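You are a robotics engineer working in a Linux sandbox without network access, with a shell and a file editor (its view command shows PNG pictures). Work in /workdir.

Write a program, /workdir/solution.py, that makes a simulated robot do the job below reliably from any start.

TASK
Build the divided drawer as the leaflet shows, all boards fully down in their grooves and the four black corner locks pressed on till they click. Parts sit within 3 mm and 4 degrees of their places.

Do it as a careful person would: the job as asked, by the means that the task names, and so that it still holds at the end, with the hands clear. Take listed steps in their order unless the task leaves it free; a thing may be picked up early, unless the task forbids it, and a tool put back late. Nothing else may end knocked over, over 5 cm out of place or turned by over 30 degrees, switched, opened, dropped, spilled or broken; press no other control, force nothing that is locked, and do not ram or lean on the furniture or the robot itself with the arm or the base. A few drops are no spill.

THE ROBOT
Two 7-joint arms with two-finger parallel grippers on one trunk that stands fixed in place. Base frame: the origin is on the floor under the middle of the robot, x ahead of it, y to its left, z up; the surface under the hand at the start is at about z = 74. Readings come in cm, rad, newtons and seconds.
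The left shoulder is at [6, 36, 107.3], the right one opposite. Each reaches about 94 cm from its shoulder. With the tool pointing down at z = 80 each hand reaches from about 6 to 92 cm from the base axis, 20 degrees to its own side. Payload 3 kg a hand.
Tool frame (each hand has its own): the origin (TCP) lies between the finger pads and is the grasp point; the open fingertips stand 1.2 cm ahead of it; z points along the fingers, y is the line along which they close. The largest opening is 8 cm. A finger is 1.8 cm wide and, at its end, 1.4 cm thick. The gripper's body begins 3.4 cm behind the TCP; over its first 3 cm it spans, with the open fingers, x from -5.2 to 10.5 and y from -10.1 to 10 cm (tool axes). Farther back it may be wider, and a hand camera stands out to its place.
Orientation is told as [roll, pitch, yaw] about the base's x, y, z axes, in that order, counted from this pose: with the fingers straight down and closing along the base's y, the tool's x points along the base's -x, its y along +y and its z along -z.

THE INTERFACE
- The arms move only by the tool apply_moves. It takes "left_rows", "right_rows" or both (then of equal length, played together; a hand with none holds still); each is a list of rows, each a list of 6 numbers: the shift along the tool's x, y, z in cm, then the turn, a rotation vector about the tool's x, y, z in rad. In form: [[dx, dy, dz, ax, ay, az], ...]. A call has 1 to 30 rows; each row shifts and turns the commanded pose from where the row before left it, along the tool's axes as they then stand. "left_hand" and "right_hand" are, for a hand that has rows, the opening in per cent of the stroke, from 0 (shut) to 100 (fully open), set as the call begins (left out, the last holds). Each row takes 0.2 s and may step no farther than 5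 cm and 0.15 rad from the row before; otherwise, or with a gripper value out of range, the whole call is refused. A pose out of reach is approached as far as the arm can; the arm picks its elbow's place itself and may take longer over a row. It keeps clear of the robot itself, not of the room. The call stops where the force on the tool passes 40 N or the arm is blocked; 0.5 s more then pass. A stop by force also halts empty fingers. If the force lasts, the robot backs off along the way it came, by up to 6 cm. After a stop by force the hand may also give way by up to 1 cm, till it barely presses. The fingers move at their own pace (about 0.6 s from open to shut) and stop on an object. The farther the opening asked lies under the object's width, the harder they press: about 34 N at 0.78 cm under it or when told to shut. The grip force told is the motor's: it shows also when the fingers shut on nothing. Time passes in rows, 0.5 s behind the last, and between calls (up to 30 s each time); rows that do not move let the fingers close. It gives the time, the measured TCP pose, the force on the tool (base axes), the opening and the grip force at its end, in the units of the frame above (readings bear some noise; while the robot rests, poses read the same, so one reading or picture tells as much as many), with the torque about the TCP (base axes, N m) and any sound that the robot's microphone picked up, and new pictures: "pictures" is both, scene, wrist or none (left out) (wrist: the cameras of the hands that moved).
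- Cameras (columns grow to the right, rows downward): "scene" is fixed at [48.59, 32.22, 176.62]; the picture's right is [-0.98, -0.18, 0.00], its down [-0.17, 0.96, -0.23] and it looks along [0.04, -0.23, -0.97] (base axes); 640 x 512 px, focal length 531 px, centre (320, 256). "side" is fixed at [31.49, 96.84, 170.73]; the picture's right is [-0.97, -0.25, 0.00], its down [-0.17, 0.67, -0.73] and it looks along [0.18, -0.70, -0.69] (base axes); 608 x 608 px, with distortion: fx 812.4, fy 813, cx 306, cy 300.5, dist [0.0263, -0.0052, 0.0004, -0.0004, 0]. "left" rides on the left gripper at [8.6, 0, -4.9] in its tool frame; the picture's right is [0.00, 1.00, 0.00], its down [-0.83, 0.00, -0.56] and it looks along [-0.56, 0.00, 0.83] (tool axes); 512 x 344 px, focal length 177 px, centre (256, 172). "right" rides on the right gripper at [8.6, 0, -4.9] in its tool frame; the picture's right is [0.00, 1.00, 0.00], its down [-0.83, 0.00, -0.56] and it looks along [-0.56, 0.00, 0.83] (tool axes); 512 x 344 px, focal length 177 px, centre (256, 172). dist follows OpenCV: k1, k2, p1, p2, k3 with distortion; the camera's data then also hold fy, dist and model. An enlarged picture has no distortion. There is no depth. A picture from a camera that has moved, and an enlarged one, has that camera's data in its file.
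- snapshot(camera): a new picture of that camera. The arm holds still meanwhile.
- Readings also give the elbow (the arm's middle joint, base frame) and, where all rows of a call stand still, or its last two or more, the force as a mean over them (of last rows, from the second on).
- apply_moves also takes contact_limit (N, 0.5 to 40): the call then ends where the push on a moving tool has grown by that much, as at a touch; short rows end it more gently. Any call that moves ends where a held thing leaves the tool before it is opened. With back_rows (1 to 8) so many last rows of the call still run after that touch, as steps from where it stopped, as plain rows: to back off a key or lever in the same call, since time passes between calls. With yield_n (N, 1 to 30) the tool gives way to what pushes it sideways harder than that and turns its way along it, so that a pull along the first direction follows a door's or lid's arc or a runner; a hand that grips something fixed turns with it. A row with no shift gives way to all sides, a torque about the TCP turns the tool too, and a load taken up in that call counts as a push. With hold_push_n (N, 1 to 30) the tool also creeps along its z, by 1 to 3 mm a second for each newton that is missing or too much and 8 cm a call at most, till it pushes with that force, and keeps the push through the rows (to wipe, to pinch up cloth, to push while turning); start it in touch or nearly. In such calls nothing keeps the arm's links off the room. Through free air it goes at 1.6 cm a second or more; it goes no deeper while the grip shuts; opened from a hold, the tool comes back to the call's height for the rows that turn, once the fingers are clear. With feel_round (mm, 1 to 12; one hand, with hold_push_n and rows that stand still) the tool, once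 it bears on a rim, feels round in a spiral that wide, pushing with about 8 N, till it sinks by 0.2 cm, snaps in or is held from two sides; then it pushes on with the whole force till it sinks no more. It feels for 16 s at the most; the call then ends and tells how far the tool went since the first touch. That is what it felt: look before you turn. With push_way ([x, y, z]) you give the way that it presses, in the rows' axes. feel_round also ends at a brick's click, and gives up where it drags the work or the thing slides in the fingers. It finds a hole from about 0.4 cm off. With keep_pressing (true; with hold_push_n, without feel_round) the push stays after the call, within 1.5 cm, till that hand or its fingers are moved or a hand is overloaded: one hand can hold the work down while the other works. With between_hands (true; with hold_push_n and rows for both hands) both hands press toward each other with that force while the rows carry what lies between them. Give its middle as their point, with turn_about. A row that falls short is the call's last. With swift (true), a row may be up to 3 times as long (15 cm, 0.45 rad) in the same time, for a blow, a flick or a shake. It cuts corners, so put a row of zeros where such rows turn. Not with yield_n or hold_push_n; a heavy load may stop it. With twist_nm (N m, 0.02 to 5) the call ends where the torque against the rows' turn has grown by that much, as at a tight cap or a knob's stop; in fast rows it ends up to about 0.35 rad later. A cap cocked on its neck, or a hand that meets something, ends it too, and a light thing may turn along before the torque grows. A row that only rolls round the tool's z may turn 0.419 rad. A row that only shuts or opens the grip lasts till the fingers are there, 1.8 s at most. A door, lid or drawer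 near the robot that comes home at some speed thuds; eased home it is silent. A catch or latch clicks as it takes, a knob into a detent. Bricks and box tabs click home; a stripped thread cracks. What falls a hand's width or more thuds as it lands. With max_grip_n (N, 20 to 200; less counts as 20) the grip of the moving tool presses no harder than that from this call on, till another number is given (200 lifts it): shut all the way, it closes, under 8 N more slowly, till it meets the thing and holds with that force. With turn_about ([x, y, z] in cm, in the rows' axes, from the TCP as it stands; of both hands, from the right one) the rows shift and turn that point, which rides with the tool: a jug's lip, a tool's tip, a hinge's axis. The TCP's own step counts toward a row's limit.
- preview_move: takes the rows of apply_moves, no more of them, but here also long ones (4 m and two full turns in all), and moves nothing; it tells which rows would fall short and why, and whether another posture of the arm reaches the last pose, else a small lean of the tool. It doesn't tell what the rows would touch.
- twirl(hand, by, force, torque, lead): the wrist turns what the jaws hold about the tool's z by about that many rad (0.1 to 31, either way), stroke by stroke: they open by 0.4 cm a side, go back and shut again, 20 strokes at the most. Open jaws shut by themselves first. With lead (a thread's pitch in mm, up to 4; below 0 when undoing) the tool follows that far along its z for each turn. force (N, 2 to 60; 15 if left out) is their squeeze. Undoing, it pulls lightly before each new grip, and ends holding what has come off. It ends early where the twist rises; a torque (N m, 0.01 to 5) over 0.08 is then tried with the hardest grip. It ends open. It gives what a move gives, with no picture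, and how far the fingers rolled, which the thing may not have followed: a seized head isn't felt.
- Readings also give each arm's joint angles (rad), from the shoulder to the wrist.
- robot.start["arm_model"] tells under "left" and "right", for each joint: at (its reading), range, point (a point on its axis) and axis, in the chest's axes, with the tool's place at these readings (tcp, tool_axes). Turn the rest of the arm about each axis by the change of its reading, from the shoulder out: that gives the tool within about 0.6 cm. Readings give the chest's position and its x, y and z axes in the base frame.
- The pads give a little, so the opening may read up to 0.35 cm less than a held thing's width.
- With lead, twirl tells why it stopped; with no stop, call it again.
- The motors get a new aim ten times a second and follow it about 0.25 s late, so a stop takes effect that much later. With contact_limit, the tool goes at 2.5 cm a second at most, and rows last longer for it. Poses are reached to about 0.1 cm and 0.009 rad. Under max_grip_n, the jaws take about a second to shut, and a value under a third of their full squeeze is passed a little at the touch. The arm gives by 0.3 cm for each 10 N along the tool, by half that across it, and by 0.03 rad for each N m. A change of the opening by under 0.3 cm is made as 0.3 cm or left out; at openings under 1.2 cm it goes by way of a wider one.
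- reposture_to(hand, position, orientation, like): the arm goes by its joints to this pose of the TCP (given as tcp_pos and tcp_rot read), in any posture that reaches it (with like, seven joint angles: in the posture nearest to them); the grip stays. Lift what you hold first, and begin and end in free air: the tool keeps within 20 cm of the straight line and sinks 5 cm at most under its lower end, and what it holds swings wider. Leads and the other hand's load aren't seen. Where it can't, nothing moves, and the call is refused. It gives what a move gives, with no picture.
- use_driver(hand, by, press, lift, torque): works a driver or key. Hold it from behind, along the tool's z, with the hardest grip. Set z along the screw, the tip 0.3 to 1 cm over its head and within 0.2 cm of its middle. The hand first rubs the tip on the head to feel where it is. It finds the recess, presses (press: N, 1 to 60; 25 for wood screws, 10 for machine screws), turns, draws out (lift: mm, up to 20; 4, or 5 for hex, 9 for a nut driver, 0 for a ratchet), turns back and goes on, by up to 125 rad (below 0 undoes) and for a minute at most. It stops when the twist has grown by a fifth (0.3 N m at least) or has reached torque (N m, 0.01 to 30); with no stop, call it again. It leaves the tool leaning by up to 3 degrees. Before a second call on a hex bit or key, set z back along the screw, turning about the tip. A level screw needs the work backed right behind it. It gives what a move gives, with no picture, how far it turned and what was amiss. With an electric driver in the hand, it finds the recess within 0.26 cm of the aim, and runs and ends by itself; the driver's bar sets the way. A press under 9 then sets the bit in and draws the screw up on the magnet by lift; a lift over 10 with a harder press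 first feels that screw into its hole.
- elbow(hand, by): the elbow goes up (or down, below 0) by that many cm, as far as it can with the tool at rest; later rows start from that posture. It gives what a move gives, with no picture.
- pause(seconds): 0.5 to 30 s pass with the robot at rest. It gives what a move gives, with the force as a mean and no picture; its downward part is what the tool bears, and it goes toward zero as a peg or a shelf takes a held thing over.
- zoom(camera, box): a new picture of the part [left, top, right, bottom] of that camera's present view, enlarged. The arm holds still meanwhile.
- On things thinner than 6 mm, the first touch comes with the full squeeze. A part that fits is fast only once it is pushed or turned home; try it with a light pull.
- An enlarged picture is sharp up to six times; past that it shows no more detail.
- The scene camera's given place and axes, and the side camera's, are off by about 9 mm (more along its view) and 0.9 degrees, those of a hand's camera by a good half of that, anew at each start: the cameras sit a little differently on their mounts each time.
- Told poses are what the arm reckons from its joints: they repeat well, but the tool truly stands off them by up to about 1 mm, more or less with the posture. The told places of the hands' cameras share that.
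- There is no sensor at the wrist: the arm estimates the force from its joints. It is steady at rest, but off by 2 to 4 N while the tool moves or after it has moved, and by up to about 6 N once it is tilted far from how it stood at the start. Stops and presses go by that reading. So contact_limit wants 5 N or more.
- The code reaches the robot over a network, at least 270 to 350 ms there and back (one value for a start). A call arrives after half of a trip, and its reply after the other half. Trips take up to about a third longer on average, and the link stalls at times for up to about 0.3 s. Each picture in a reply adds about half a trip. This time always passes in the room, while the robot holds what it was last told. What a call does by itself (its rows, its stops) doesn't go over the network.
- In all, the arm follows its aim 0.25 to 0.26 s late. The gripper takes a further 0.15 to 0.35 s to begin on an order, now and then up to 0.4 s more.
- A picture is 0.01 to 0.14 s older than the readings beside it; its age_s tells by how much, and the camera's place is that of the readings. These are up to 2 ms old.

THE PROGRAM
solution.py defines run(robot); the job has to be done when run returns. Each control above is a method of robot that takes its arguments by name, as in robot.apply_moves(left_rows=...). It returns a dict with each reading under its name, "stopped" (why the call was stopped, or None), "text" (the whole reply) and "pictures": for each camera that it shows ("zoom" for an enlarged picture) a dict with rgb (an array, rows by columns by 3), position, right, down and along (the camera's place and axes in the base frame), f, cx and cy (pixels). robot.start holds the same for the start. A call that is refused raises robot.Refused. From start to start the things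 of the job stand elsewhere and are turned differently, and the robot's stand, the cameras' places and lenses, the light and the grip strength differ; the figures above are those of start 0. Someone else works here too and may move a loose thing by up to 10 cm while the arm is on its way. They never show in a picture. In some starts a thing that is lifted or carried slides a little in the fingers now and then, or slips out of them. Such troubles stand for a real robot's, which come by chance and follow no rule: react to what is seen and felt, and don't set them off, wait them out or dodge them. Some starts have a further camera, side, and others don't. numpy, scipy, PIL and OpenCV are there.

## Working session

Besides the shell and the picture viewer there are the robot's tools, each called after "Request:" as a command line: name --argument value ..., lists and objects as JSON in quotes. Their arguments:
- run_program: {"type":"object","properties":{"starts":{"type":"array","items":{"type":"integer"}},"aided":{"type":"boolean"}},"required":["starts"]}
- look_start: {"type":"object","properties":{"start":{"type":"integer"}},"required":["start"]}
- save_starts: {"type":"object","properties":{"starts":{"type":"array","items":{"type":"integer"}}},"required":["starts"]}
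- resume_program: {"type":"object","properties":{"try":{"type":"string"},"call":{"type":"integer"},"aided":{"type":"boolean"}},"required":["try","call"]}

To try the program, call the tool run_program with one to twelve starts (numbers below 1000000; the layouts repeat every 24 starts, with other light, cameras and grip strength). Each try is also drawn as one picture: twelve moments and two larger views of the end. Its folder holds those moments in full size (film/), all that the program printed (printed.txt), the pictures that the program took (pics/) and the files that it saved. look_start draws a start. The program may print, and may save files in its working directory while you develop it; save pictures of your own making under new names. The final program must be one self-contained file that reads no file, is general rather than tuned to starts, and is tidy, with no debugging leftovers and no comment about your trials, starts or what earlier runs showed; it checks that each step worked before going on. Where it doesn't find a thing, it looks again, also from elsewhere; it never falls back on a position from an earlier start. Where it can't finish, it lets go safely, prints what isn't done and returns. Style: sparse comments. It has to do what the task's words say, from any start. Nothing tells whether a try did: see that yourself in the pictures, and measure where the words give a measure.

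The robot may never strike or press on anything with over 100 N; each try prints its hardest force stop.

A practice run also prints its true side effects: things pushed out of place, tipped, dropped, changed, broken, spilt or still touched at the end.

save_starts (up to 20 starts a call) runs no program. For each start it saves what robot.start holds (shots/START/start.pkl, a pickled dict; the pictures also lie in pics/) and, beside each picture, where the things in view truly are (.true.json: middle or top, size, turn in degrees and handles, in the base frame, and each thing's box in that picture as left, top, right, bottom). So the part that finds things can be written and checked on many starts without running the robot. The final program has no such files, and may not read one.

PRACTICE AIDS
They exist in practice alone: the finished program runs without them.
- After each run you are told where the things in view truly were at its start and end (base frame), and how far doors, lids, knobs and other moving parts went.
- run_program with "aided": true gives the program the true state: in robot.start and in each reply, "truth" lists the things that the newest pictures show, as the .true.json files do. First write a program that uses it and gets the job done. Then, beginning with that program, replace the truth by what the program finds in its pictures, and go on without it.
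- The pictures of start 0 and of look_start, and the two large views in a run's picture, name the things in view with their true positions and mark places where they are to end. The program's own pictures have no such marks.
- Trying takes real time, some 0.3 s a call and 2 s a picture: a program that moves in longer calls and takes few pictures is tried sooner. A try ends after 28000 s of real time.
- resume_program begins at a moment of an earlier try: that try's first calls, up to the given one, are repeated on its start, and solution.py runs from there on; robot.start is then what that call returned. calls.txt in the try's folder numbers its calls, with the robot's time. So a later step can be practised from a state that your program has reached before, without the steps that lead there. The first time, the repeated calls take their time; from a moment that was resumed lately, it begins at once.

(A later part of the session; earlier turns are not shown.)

Request:
run_program --starts '[212,213,214,215,216,217,218,219,220,221,222,223]'

```text
start 212: the program ran to its end; ended at 675 s after 276 calls; force stops 0; side effects: none; picture: runs/038_start212/film.png
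truly, at the start (base frame, cm): drawer front middle [67.9, 30.0, 77.6], turned -180.0 degrees; drawer back middle [67.9, 24.4, 77.2], turned -180.0 degrees; long divider middle [67.9, 20.7, 76.8], turned 0.0 degrees; long divider middle [67.9, 17.3, 76.8], turned 0.0 degrees; long divider middle [67.1, -20.4, 76.8], turned 5.0 degrees; short divider middle [67.4, -23.9, 76.8], turned 5.0 degrees; short divider middle [67.7, -27.4, 76.8], turned 5.0 degrees; short divider middle [68.0, -30.9, 76.8], turned 5.0 degrees; corner lock middle [52.1, -30.2, 74.6], turned -161.0 degrees; corner lock middle [51.0, -3.0, 74.6], turned 2.0 degrees; corner lock middle [86.0, -35.2, 74.6], turned 104.0 degrees; corner lock middle [54.3, -35.8, 74.6], turned 116.0 degrees; narrow board holder middle [67.6, -25.7, 74.9], turned -85.0 degrees; drawer base middle [68.2, -1.4, 77.4], turned -90.0 degrees; wide board holder middle [67.9, 23.2, 74.9], turned -90.0 degrees; blue valve middle [78.0, -43.5, 76.7], turned -90.0 degrees
truly, at the end (base frame, cm): drawer front middle [54.4, -1.4, 77.1], turned -90.0 degrees; drawer back middle [79.4, -1.4, 77.5], turned -90.0 degrees; long divider middle [67.5, -1.3, 77.1], turned -90.0 degrees; long divider middle [61.9, -1.3, 77.1], turned -90.0 degrees; long divider middle [73.1, -1.4, 77.1], turned -90.0 degrees; short divider middle [67.5, 5.3, 77.1], turned 0.0 degrees; short divider middle [67.6, -8.0, 77.1], turned 0.0 degrees; short divider middle [67.5, -1.3, 77.1], turned 0.0 degrees; corner lock middle [56.8, -15.2, 80.9], turned -10.0 degrees; corner lock middle [79.3, 12.7, 80.9], turned -93.0 degrees; corner lock middle [56.7, 12.4, 80.9], turned 159.0 degrees; corner lock middle [79.4, -15.3, 80.9], turned -10.0 degrees

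start 213: the program ran to its end; ended at 714 s after 302 calls; force stops 0; side effects: none; picture: runs/038_start213/film.png
truly, at the start (base frame, cm): drawer front middle [67.3, 31.1, 77.6], turned 179.0 degrees; drawer back middle [67.2, 25.4, 77.2], turned 179.0 degrees; long divider middle [67.1, 21.7, 76.8], turned -1.0 degrees; long divider middle [67.1, 18.3, 76.8], turned -1.0 degrees; long divider middle [63.3, -20.3, 76.8], turned 4.0 degrees; short divider middle [63.6, -23.8, 76.8], turned 4.0 degrees; short divider middle [63.8, -27.3, 76.8], turned 4.0 degrees; short divider middle [64.0, -30.8, 76.8], turned 4.0 degrees; corner lock middle [48.0, -25.7, 74.6], turned 168.0 degrees; corner lock middle [80.0, -32.5, 74.6], turned 147.0 degrees; corner lock middle [80.9, -24.8, 74.6], turned -136.0 degrees; corner lock middle [52.1, -37.2, 74.6], turned -124.0 degrees; narrow board holder middle [63.7, -25.6, 74.9], turned -86.0 degrees; wide board holder middle [67.2, 24.2, 74.9], turned -91.0 degrees; blue valve middle [78.0, -43.5, 76.7], turned -90.0 degrees; drawer base middle [68.3, -1.4, 77.4], turned -90.0 degrees
truly, at the end (base frame, cm): drawer front middle [54.4, -1.5, 77.1], turned -90.0 degrees; drawer back middle [79.2, -1.4, 77.5], turned -90.0 degrees; long divider middle [67.4, -1.4, 77.1], turned -90.0 degrees; long divider middle [61.8, -1.5, 77.1], turned -90.0 degrees; long divider middle [73.0, -1.4, 77.1], turned 90.0 degrees; short divider middle [67.4, 5.2, 77.1], turned 0.0 degrees; short divider middle [67.5, -8.1, 77.1], turned 0.0 degrees; short divider middle [67.4, -1.4, 77.1], turned 0.0 degrees; corner lock middle [79.2, 12.6, 80.9], turned -110.0 degrees; corner lock middle [56.7, -15.3,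 80.9], turned -128.0 degrees; corner lock middle [56.6, 12.3, 80.9], turned -162.0 degrees; corner lock middle [79.3, -15.4, 80.9], turned 121.0 degrees
truly, parts that move: jack crank turns from 0 (shut) to 5400 (open) degrees: -0 at the start, -0 to -0 on the way, -0 at the end
The long divider slipped out of the right hand.

start 214: the program ran to its end; ended at 806 s after 327 calls; force stops 0; side effects: none; picture: runs/038_start214/film.png
truly, at the start (base frame, cm): drawer front middle [71.5, 24.8, 77.6], turned 180.0 degrees; drawer back middle [71.5, 19.1, 77.2], turned 180.0 degrees; long divider middle [71.4, 15.4, 76.8], turned 0.0 degrees; long divider middle [71.4, 12.0, 76.8], turned 0.0 degrees; long divider middle [75.7, -25.5, 76.8], turned -6.0 degrees; short divider middle [75.3, -28.9, 76.8], turned -6.0 degrees; short divider middle [75.0, -32.4, 76.8], turned -6.0 degrees; short divider middle [74.7, -35.9, 76.8], turned -6.0 degrees; corner lock middle [56.9, -36.4, 74.6], turned -136.0 degrees; corner lock middle [54.3, -15.4, 74.6], turned 75.0 degrees; corner lock middle [75.8, -41.9, 74.6], turned -84.0 degrees; corner lock middle [92.1, -39.5, 74.6], turned 165.0 degrees; wide board holder middle [71.4, 17.9, 74.9], turned -90.0 degrees; narrow board holder middle [75.2, -30.7, 74.9], turned -96.0 degrees; drawer base middle [73.2, -6.4, 77.4], turned -90.0 degrees; blue valve middle [83.0, -48.5, 76.7], turned -90.0 degrees
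truly, at the end (base frame, cm): drawer front middle [59.3, -6.4, 77.1], turned -89.0 degrees; drawer back middle [84.3, -6.1, 77.5], turned -89.0 degrees; long divider middle [78.1, -6.2, 77.1], turned 91.0 degrees; long divider middle [72.5, -6.3, 77.1], turned -89.0 degrees; long divider middle [66.9, -6.3, 77.1], turned 91.0 degrees; short divider middle [72.4, 0.3, 77.1], turned 1.0 degrees; short divider middle [72.5, -12.8, 77.1], turned 1.0 degrees; short divider middle [72.5, -6.3, 77.1], turned 1.0 degrees; corner lock middle [84.4, -20.1, 80.9], turned 43.0 degrees; corner lock middle [84.0, 7.9, 80.9], turned 33.0 degrees; corner lock middle [61.8, -20.2, 80.9], turned 1.0 degrees; corner lock middle [61.5, 7.4, 80.9], turned 122.0 degrees
The short divider slipped out of the right hand.

start 215: the program ran to its end; ended at 785 s after 327 calls; force stops 0; side effects: none; picture: runs/038_start215/film.png
truly, at the start (base frame, cm): drawer front middle [71.0, 30.7, 77.6], turned -180.0 degrees; drawer back middle [71.1, 25.1, 77.2], turned -180.0 degrees; long divider middle [71.1, 21.4, 76.8], turned 0.0 degrees; long divider middle [71.2, 18.0, 76.8], turned 0.0 degrees; long divider middle [66.5, -21.4, 76.8], turned 0.0 degrees; short divider middle [66.5, -24.9, 76.8], turned 0.0 degrees; short divider middle [66.5, -28.4, 76.8], turned 0.0 degrees; short divider middle [66.5, -31.9, 76.8], turned 0.0 degrees; corner lock middle [51.2, -6.1, 74.6], turned 108.0 degrees; corner lock middle [50.2, -30.8, 74.6], turned -165.0 degrees; corner lock middle [69.6, -36.9, 74.6], turned -54.0 degrees; corner lock middle [86.2, -17.1, 74.6], turned -50.0 degrees; narrow board holder middle [66.5, -26.7, 74.9], turned -90.0 degrees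; wide board holder middle [71.1, 23.9, 74.9], turned -90.0 degrees; drawer base middle [68.2, -1.4, 77.4], turned -90.0 degrees
truly, at the end (base frame, cm): drawer front middle [54.4, -1.2, 77.1], turned -90.0 degrees; drawer back middle [79.5, -1.3, 77.5], turned -90.0 degrees; long divider middle [67.7, -1.3, 77.1], turned -90.0 degrees; long divider middle [62.1, -1.3, 77.1], turned 90.0 degrees; long divider middle [73.3, -1.3, 77.1], turned -90.0 degrees; short divider middle [67.8, 5.2, 77.1], turned 0.0 degrees; short divider middle [67.7, -7.9, 77.1], turned 0.0 degrees; short divider middle [67.7, -1.3, 77.1], turned 0.0 degrees; corner lock middle [79.5, 12.7, 80.9], turned 12.0 degrees; corner lock middle [56.8, -15.1, 80.9], turned -9.0 degrees; corner lock middle [79.4, -15.3, 80.9], turned 139.0 degrees; corner lock middle [56.9, 12.5, 80.9], turned -21.0 degrees

start 216: the program ran to its end; ended at 968 s after 381 calls; force stops 0; side effects: none; picture: runs/038_start216/film.png
truly, at the start (base frame, cm): drawer front middle [51.5, 36.0, 77.6], turned 180.0 degrees; drawer back middle [51.5, 30.4, 77.2], turned 180.0 degrees; long divider middle [51.5, 26.7, 76.8], turned 0.0 degrees; long divider middle [51.5, 23.3, 76.8], turned 0.0 degrees; long divider middle [51.3, -15.5, 76.8], turned 6.0 degrees; short divider middle [51.7, -19.0, 76.8], turned 6.0 degrees; short divider middle [52.0, -22.5, 76.8], turned 6.0 degrees; short divider middle [52.4, -25.9, 76.8], turned 6.0 degrees; corner lock middle [35.9, -21.5, 74.6], turned 112.0 degrees; corner lock middle [69.2, -13.1, 74.6], turned 16.0 degrees; corner lock middle [60.4, -32.3, 74.6], turned -37.0 degrees; corner lock middle [71.3, -28.9, 74.6], turned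 -132.0 degrees; wide board holder middle [51.5, 29.2, 74.9], turned -90.0 degrees; narrow board holder middle [51.9, -20.7, 74.9], turned -84.0 degrees; drawer base middle [53.3, 3.6, 77.4], turned -90.0 degrees; blue valve middle [63.0, -38.5, 76.7], turned -90.0 degrees
truly, at the end (base frame, cm): drawer front middle [39.4, 4.5, 77.1], turned -91.0 degrees; drawer back middle [64.3, 4.1, 77.5], turned -91.0 degrees; long divider middle [52.5, 4.3, 77.1], turned -91.0 degrees; long divider middle [46.9, 4.4, 77.1], turned -91.0 degrees; long divider middle [58.1, 4.2, 77.1], turned 89.0 degrees; short divider middle [52.6, 10.9, 77.1], turned -1.0 degrees; short divider middle [52.4, -2.3, 77.1], turned -1.0 degrees; short divider middle [52.5, 4.3, 77.1], turned -1.0 degrees; corner lock middle [41.5, -9.3, 80.9], turned -80.0 degrees; corner lock middle [41.9, 18.3, 80.9], turned 95.0 degrees; corner lock middle [64.5, 18.1, 80.9], turned 47.0 degrees; corner lock middle [64.1, -9.9, 80.9], turned -177.0 degrees
truly, parts that move: jack crank turns from 0 (shut) to 5400 (open) degrees: -0 at the start, -0 to -0 on the way, -0 at the end
The short divider slipped out of the left hand.

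start 217: the program ran to its end; ended at 657 s after 281 calls; force stops 0; side effects: none; picture: runs/038_start217/film.png
truly, at the start (base frame, cm): drawer front middle [65.6, 36.4, 77.6], turned -180.0 degrees; drawer back middle [65.6, 30.8, 77.2], turned -180.0 degrees; long divider middle [65.6, 27.1, 76.8], turned 0.0 degrees; long divider middle [65.6, 23.7, 76.8], turned 0.0 degrees; long divider middle [61.8, -15.5, 76.8], turned -4.0 degrees; short divider middle [61.6, -19.0, 76.8], turned -4.0 degrees; short divider middle [61.4, -22.4, 76.8], turned -4.0 degrees; short divider middle [61.2, -25.9, 76.8], turned -4.0 degrees; corner lock middle [44.5, -23.5, 74.6], turned -20.0 degrees; corner lock middle [74.0, -31.8, 74.6], turned 89.0 degrees; corner lock middle [80.9, -17.5, 74.6], turned -122.0 degrees; corner lock middle [84.9, -11.0, 74.6], turned 97.0 degrees; narrow board holder middle [61.5, -20.7, 74.9], turned -94.0 degrees; blue valve middle [73.0, -38.5, 76.7], turned -90.0 degrees; wide board holder middle [65.6, 29.6, 74.9], turned -90.0 degrees; blue valve middle [73.0, -44.5, 76.7], turned -90.0 degrees
truly, at the end (base frame, cm): drawer front middle [49.5, 3.6, 77.1], turned -90.0 degrees; drawer back middle [74.5, 3.7, 77.5], turned -90.0 degrees; long divider middle [68.3, 3.6, 77.1], turned 90.0 degrees; long divider middle [62.8, 3.6, 77.1], turned -90.0 degrees; long divider middle [57.2, 3.6, 77.1], turned 90.0 degrees; short divider middle [62.8, -3.0, 77.1], turned 0.0 degrees; short divider middle [62.8, 3.6, 77.1], turned 0.0 degrees; short divider middle [62.7, 10.2, 77.1], turned 0.0 degrees; corner lock middle [74.5, 17.6, 80.9], turned -25.0 degrees; corner lock middle [74.5, -10.4, 80.9],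 turned -46.0 degrees; corner lock middle [51.9, 17.4, 80.9], turned -174.0 degrees; corner lock middle [51.9, -10.2, 80.9], turned 71.0 degrees
truly, parts that move: jack crank turns from 0 (shut) to 5400 (open) degrees: -0 at the start, -0 to -0 on the way, -0 at the end

start 218: the program ran to its end; ended at 685 s after 286 calls; force stops 0; side effects: none; picture: runs/038_start218/film.png
truly, at the start (base frame, cm): drawer front middle [52.5, 34.7, 77.6], turned -179.0 degrees; drawer back middle [52.5, 29.1, 77.2], turned -179.0 degrees; long divider middle [52.6, 25.4, 76.8], turned 1.0 degrees; long divider middle [52.6, 22.0, 76.8], turned 1.0 degrees; long divider middle [51.5, -15.8, 76.8], turned -2.0 degrees; short divider middle [51.4, -19.3, 76.8], turned -2.0 degrees; short divider middle [51.3, -22.8, 76.8], turned -2.0 degrees; short divider middle [51.2, -26.3, 76.8], turned -2.0 degrees; corner lock middle [34.7, -20.8, 74.6], turned -47.0 degrees; corner lock middle [73.1, -22.0, 74.6], turned 87.0 degrees; corner lock middle [71.3, -27.7, 74.6], turned -36.0 degrees; corner lock middle [67.9, -20.9, 74.6], turned -29.0 degrees; wide board holder middle [52.5, 27.9, 74.9], turned -89.0 degrees; narrow board holder middle [51.3, -21.1, 74.9], turned -92.0 degrees; blue valve middle [63.0, -38.5, 76.7], turned -90.0 degrees; red valve middle [71.0, -38.5, 76.7], turned -90.0 degrees
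truly, at the end (base frame, cm): drawer front middle [39.5, 3.4, 77.1], turned -90.0 degrees; drawer back middle [64.4, 3.4, 77.5], turned -90.0 degrees; long divider middle [52.5, 3.3, 77.1], turned 90.0 degrees; long divider middle [46.9, 3.4, 77.1], turned -90.0 degrees; long divider middle [58.1, 3.3, 77.1], turned 90.0 degrees; short divider middle [52.6, 10.0, 77.1], turned 0.0 degrees; short divider middle [52.6, -3.2, 77.1], turned 0.0 degrees; short divider middle [52.6, 3.4, 77.1], turned 0.0 degrees; corner lock middle [64.3, -10.6, 80.9], turned -161.0 degrees; corner lock middle [41.7, -10.3, 80.9], turned -122.0 degrees; corner lock middle [41.8, 17.3, 80.9], turned 0.0 degrees; corner lock middle [64.4, 17.4, 80.9], turned -178.0 degrees

start 219: the program ran to its end; ended at 659 s after 268 calls; force stops 0; side effects: none; picture: runs/038_start219/film.png
truly, at the start (base frame, cm): drawer front middle [44.0, -0.3, 77.6], turned -180.0 degrees; drawer back middle [44.0, -5.9, 77.2], turned -180.0 degrees; long divider middle [44.0, -9.6, 76.8], turned 0.0 degrees; long divider middle [44.0, -13.0, 76.8], turned 0.0 degrees; long divider middle [46.5, -51.4, 76.8], turned 0.0 degrees; short divider middle [46.5, -54.9, 76.8], turned 0.0 degrees; short divider middle [46.5, -58.4, 76.8], turned 0.0 degrees; short divider middle [46.5, -61.9, 76.8], turned 0.0 degrees; corner lock middle [28.4, -52.4, 74.6], turned 29.0 degrees; corner lock middle [36.7, -68.0, 74.6], turned -113.0 degrees; corner lock middle [29.4, -37.1, 74.6], turned -32.0 degrees; corner lock middle [68.6, -56.6, 74.6], turned 15.0 degrees; narrow board holder middle [46.5, -56.6, 74.9], turned -90.0 degrees; wide board holder middle [44.0, -7.1, 74.9],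 turned -90.0 degrees; drawer base middle [48.3, -31.4, 77.4], turned -90.0 degrees; drawer leaflet middle [75.3, -25.9, 87.3], turned -85.0 degrees
truly, at the end (base frame, cm): drawer front middle [34.6, -31.0, 77.1], turned -91.0 degrees; drawer back middle [59.8, -31.2, 77.5], turned -91.0 degrees; long divider middle [53.5, -31.2, 77.1], turned -91.0 degrees; long divider middle [47.9, -31.2, 77.1], turned -91.0 degrees; long divider middle [42.3, -31.1, 77.1], turned 89.0 degrees; short divider middle [47.8, -37.8, 77.1], turned 0.0 degrees; short divider middle [47.9, -31.2, 77.1], turned -1.0 degrees; short divider middle [48.0, -24.6, 77.1], turned 0.0 degrees; corner lock middle [59.5, -45.3, 80.9], turned 39.0 degrees; corner lock middle [59.9, -17.3, 80.9], turned -42.0 degrees; corner lock middle [37.3, -17.3, 80.9], turned 65.0 degrees; corner lock middle [37.0, -44.9, 80.9], turned -101.0 degrees
truly, parts that move: jack crank turns from 0 (shut) to 5400 (open) degrees: -0 at the start, -0 to -0 on the way, -0 at the end

start 220: the program ran to its end; ended at 681 s after 274 calls; force stops 0; side effects: none; picture: runs/038_start220/film.png
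truly, at the start (base frame, cm): drawer front middle [48.1, -9.9, 77.6], turned -179.0 degrees; drawer back middle [48.2, -15.5, 77.2], turned -179.0 degrees; long divider middle [48.3, -19.2, 76.8], turned 1.0 degrees; long divider middle [48.4, -22.6, 76.8], turned 1.0 degrees; long divider middle [47.1, -61.2, 76.8], turned -4.0 degrees; short divider middle [46.9, -64.7, 76.8], turned -4.0 degrees; short divider middle [46.7, -68.2, 76.8], turned -4.0 degrees; short divider middle [46.5, -71.7, 76.8], turned -4.0 degrees; corner lock middle [31.5, -73.5, 74.6], turned -13.0 degrees; corner lock middle [64.2, -65.7, 74.6], turned 115.0 degrees; corner lock middle [30.7, -43.9, 74.6], turned 0.0 degrees; corner lock middle [65.2, -49.1, 74.6], turned -162.0 degrees; drawer base middle [48.3, -41.4, 77.4], turned -90.0 degrees; narrow board holder middle [46.8, -66.4, 74.9], turned -94.0 degrees; wide board holder middle [48.2, -16.7, 74.9], turned -89.0 degrees; drawer leaflet middle [80.8, -34.6, 87.3], turned -82.0 degrees
truly, at the end (base frame, cm): drawer front middle [34.5, -41.5, 77.1], turned -90.0 degrees; drawer back middle [59.6, -41.3, 77.5], turned -90.0 degrees; long divider middle [47.7, -41.4, 77.1], turned 91.0 degrees; long divider middle [42.1, -41.4, 77.1], turned 91.0 degrees; long divider middle [53.4, -41.3, 77.1], turned 91.0 degrees; short divider middle [47.7, -34.8, 77.1], turned 0.0 degrees; short divider middle [47.8, -47.9, 77.1], turned 0.0 degrees; short divider middle [47.7, -41.3, 77.1], turned 0.0 degrees; corner lock middle [37.1, -55.2, 80.9], turned -96.0 degrees; corner lock middle [59.7, -55.3, 80.9], turned 132.0 degrees; corner lock middle [59.5, -27.3, 80.9], turned 113.0 degrees; corner lock middle [36.9, -27.6, 80.9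], turned -87.0 degrees

start 221: the program ran to its end; ended at 678 s after 273 calls; force stops 0; side effects: none; picture: runs/038_start221/film.png
truly, at the start (base frame, cm): drawer front middle [54.7, 25.6, 77.6], turned -180.0 degrees; drawer back middle [54.7, 20.0, 77.2], turned -180.0 degrees; long divider middle [54.8, 16.3, 76.8], turned 0.0 degrees; long divider middle [54.8, 12.9, 76.8], turned 0.0 degrees; long divider middle [49.5, -25.0, 76.8], turned -1.0 degrees; short divider middle [49.5, -28.5, 76.8], turned -1.0 degrees; short divider middle [49.4, -32.0, 76.8], turned -1.0 degrees; short divider middle [49.4, -35.5, 76.8], turned -1.0 degrees; corner lock middle [35.1, -8.7, 74.6], turned 48.0 degrees; corner lock middle [69.4, -28.2, 74.6], turned 87.0 degrees; corner lock middle [34.6, -38.2, 74.6], turned 61.0 degrees; corner lock middle [37.2, -17.1, 74.6], turned -139.0 degrees; narrow board holder middle [49.4, -30.3, 74.9], turned -91.0 degrees; wide board holder middle [54.8, 18.8, 74.9], turned -90.0 degrees; drawer base middle [53.3, -6.4, 77.4], turned -90.0 degrees; drawer leaflet middle [85.3, -3.4, 87.3], turned -100.0 degrees
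truly, at the end (base frame, cm): drawer front middle [39.4, -6.4, 77.1], turned -90.0 degrees; drawer back middle [64.5, -6.3, 77.5], turned -90.0 degrees; long divider middle [58.3, -6.3, 77.1], turned -90.0 degrees; long divider middle [52.7, -6.3, 77.1], turned 90.0 degrees; long divider middle [47.1, -6.3, 77.1], turned 90.0 degrees; short divider middle [52.7, 0.3, 77.1], turned 0.0 degrees; short divider middle [52.7, -13.0, 77.1], turned 0.0 degrees; short divider middle [52.7, -6.3, 77.1], turned 0.0 degrees; corner lock middle [41.8, 7.4, 80.9], turned -66.0 degrees; corner lock middle [64.4, 7.7, 80.9], turned -177.0 degrees; corner lock middle [64.4, -20.3, 80.9], turned 49.0 degrees; corner lock middle [41.8, -20.2, 80.9], turned -144.0 degrees

start 222: the program ran to its end; ended at 701 s after 314 calls; force stops 0; side effects: none; picture: runs/038_start222/film.png
truly, at the start (base frame, cm): drawer front middle [49.3, 0.7, 77.6], turned -177.0 degrees; drawer back middle [49.6, -4.9, 77.2], turned -177.0 degrees; long divider middle [49.8, -8.6, 76.8], turned 3.0 degrees; long divider middle [50.0, -12.0, 76.8], turned 3.0 degrees; long divider middle [47.4, -51.0, 76.8], turned -2.0 degrees; short divider middle [47.3, -54.5, 76.8], turned -2.0 degrees; short divider middle [47.2, -58.0, 76.8], turned -2.0 degrees; short divider middle [47.1, -61.5, 76.8], turned -2.0 degrees; corner lock middle [30.2, -40.3, 74.6], turned -29.0 degrees; corner lock middle [35.4, -67.2, 74.6], turned -49.0 degrees; corner lock middle [31.9, -55.6, 74.6], turned -50.0 degrees; corner lock middle [63.6, -65.6, 74.6], turned -161.0 degrees; wide board holder middle [49.7, -6.1, 74.9], turned -87.0 degrees; drawer base middle [48.3, -31.4, 77.4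], turned -90.0 degrees; narrow board holder middle [47.2, -56.2, 74.9], turned -92.0 degrees; drawer leaflet middle [78.3, -44.3, 87.3], turned -92.0 degrees
truly, at the end (base frame, cm): drawer front middle [34.5, -31.3, 77.1], turned -90.0 degrees; drawer back middle [59.6, -31.4, 77.5], turned -90.0 degrees; long divider middle [47.8, -31.3, 77.1], turned 90.0 degrees; long divider middle [42.2, -31.3, 77.1], turned 90.0 degrees; long divider middle [53.4, -31.4, 77.1], turned 90.0 degrees; short divider middle [47.8, -24.7, 77.1], turned 0.0 degrees; short divider middle [47.7, -37.9, 77.1], turned 0.0 degrees; short divider middle [47.8, -31.3, 77.1], turned 0.0 degrees; corner lock middle [37.0, -17.5, 80.9], turned 54.0 degrees; corner lock middle [36.9, -45.1, 80.9], turned -140.0 degrees; corner lock middle [59.5, -45.4, 80.9], turned -46.0 degrees; corner lock middle [59.6, -17.4, 80.9], turned 49.0 degrees
truly, parts that move: jack crank turns from 0 (shut) to 5400 (open) degrees: -0 at the start, -0 to -0 on the way, -0 at the end

start 223: the program ran to its end; ended at 824 s after 328 calls; force stops 0; side effects: none; picture: runs/038_start223/film.png
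truly, at the start (base frame, cm): drawer front middle [50.6, 29.8, 77.6], turned 180.0 degrees; drawer back middle [50.6, 24.2, 77.2], turned 180.0 degrees; long divider middle [50.5, 20.5, 76.8], turned 0.0 degrees; long divider middle [50.5, 17.1, 76.8], turned 0.0 degrees; long divider middle [46.5, -21.4, 76.8], turned 0.0 degrees; short divider middle [46.5, -24.9, 76.8], turned 0.0 degrees; short divider middle [46.5, -28.4, 76.8], turned 0.0 degrees; short divider middle [46.5, -31.9, 76.8], turned 0.0 degrees; corner lock middle [31.9, -31.5, 74.6], turned -46.0 degrees; corner lock middle [31.2, -25.9, 74.6], turned 135.0 degrees; corner lock middle [31.7, -36.4, 74.6], turned -82.0 degrees; corner lock middle [64.5, -30.0, 74.6], turned -155.0 degrees; narrow board holder middle [46.5, -26.7, 74.9], turned -90.0 degrees; drawer base middle [48.2, -1.4, 77.4], turned -90.0 degrees; wide board holder middle [50.5, 23.0, 74.9], turned -90.0 degrees; blue valve middle [58.0, -43.5, 76.7], turned -90.0 degrees
truly, at the end (base frame, cm): drawer front middle [34.5, -1.5, 77.1], turned -90.0 degrees; drawer back middle [59.5, -1.6, 77.5], turned -90.0 degrees; long divider middle [47.7, -1.5, 77.1], turned -90.0 degrees; long divider middle [42.1, -1.5, 77.1], turned -90.0 degrees; long divider middle [53.3, -1.5, 77.1], turned 90.0 degrees; short divider middle [47.7, -1.5, 77.1], turned 0.0 degrees; short divider middle [47.6, -8.2, 77.1], turned 0.0 degrees; short divider middle [47.7, 5.0, 77.1], turned 0.0 degrees; corner lock middle [36.8, -15.3, 80.9], turned -141.0 degrees; corner lock middle [59.5, 12.5, 80.9], turned 99.0 degrees; corner lock middle [36.9, 12.3, 80.9], turned 9.0 degrees; corner lock middle [59.4, -15.5, 80.9], turned 60.0 degrees
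truly, parts that move: jack crank turns from 0 (shut) to 5400 (open) degrees: -0 at the start, -0 to -0 on the way, -0 at the end
The long divider slipped out of the left hand.
The short divider slipped out of the left hand.
```

```bash
cd /workdir && md5sum solution.py dev/final_038.py && cat > dev/ends.py <<'EOF'
import sys, glob, cv2, numpy as np
tiles = []
for d in sorted(glob.glob(sys.argv[1])):
    im = cv2.imread(d + '/film.png')[400:600, 995:1245]
    im = cv2.resize(im, (400, 320), interpolation=cv2.INTER_CUBIC); cv2.putText(im, d.split('_')[-1], (4, 18), 0, .6, (0, 255, 255), 2); tiles.append(im)
cv2.imwrite('pics/a.png', np.vstack([np.hstack(tiles[i:i + 4]) for i in range(0, len(tiles), 4)]))
EOF
ls runs/038_start212/film | tail -4; python3 dev/ends.py 'runs/038_*'
```

```text
dc80cf48ffebde590046dc9361653bcd  solution.py
dc80cf48ffebde590046dc9361653bcd  dev/final_038.py
08_362s.png
09_456s.png
10_570s.png
11_675s.png
```

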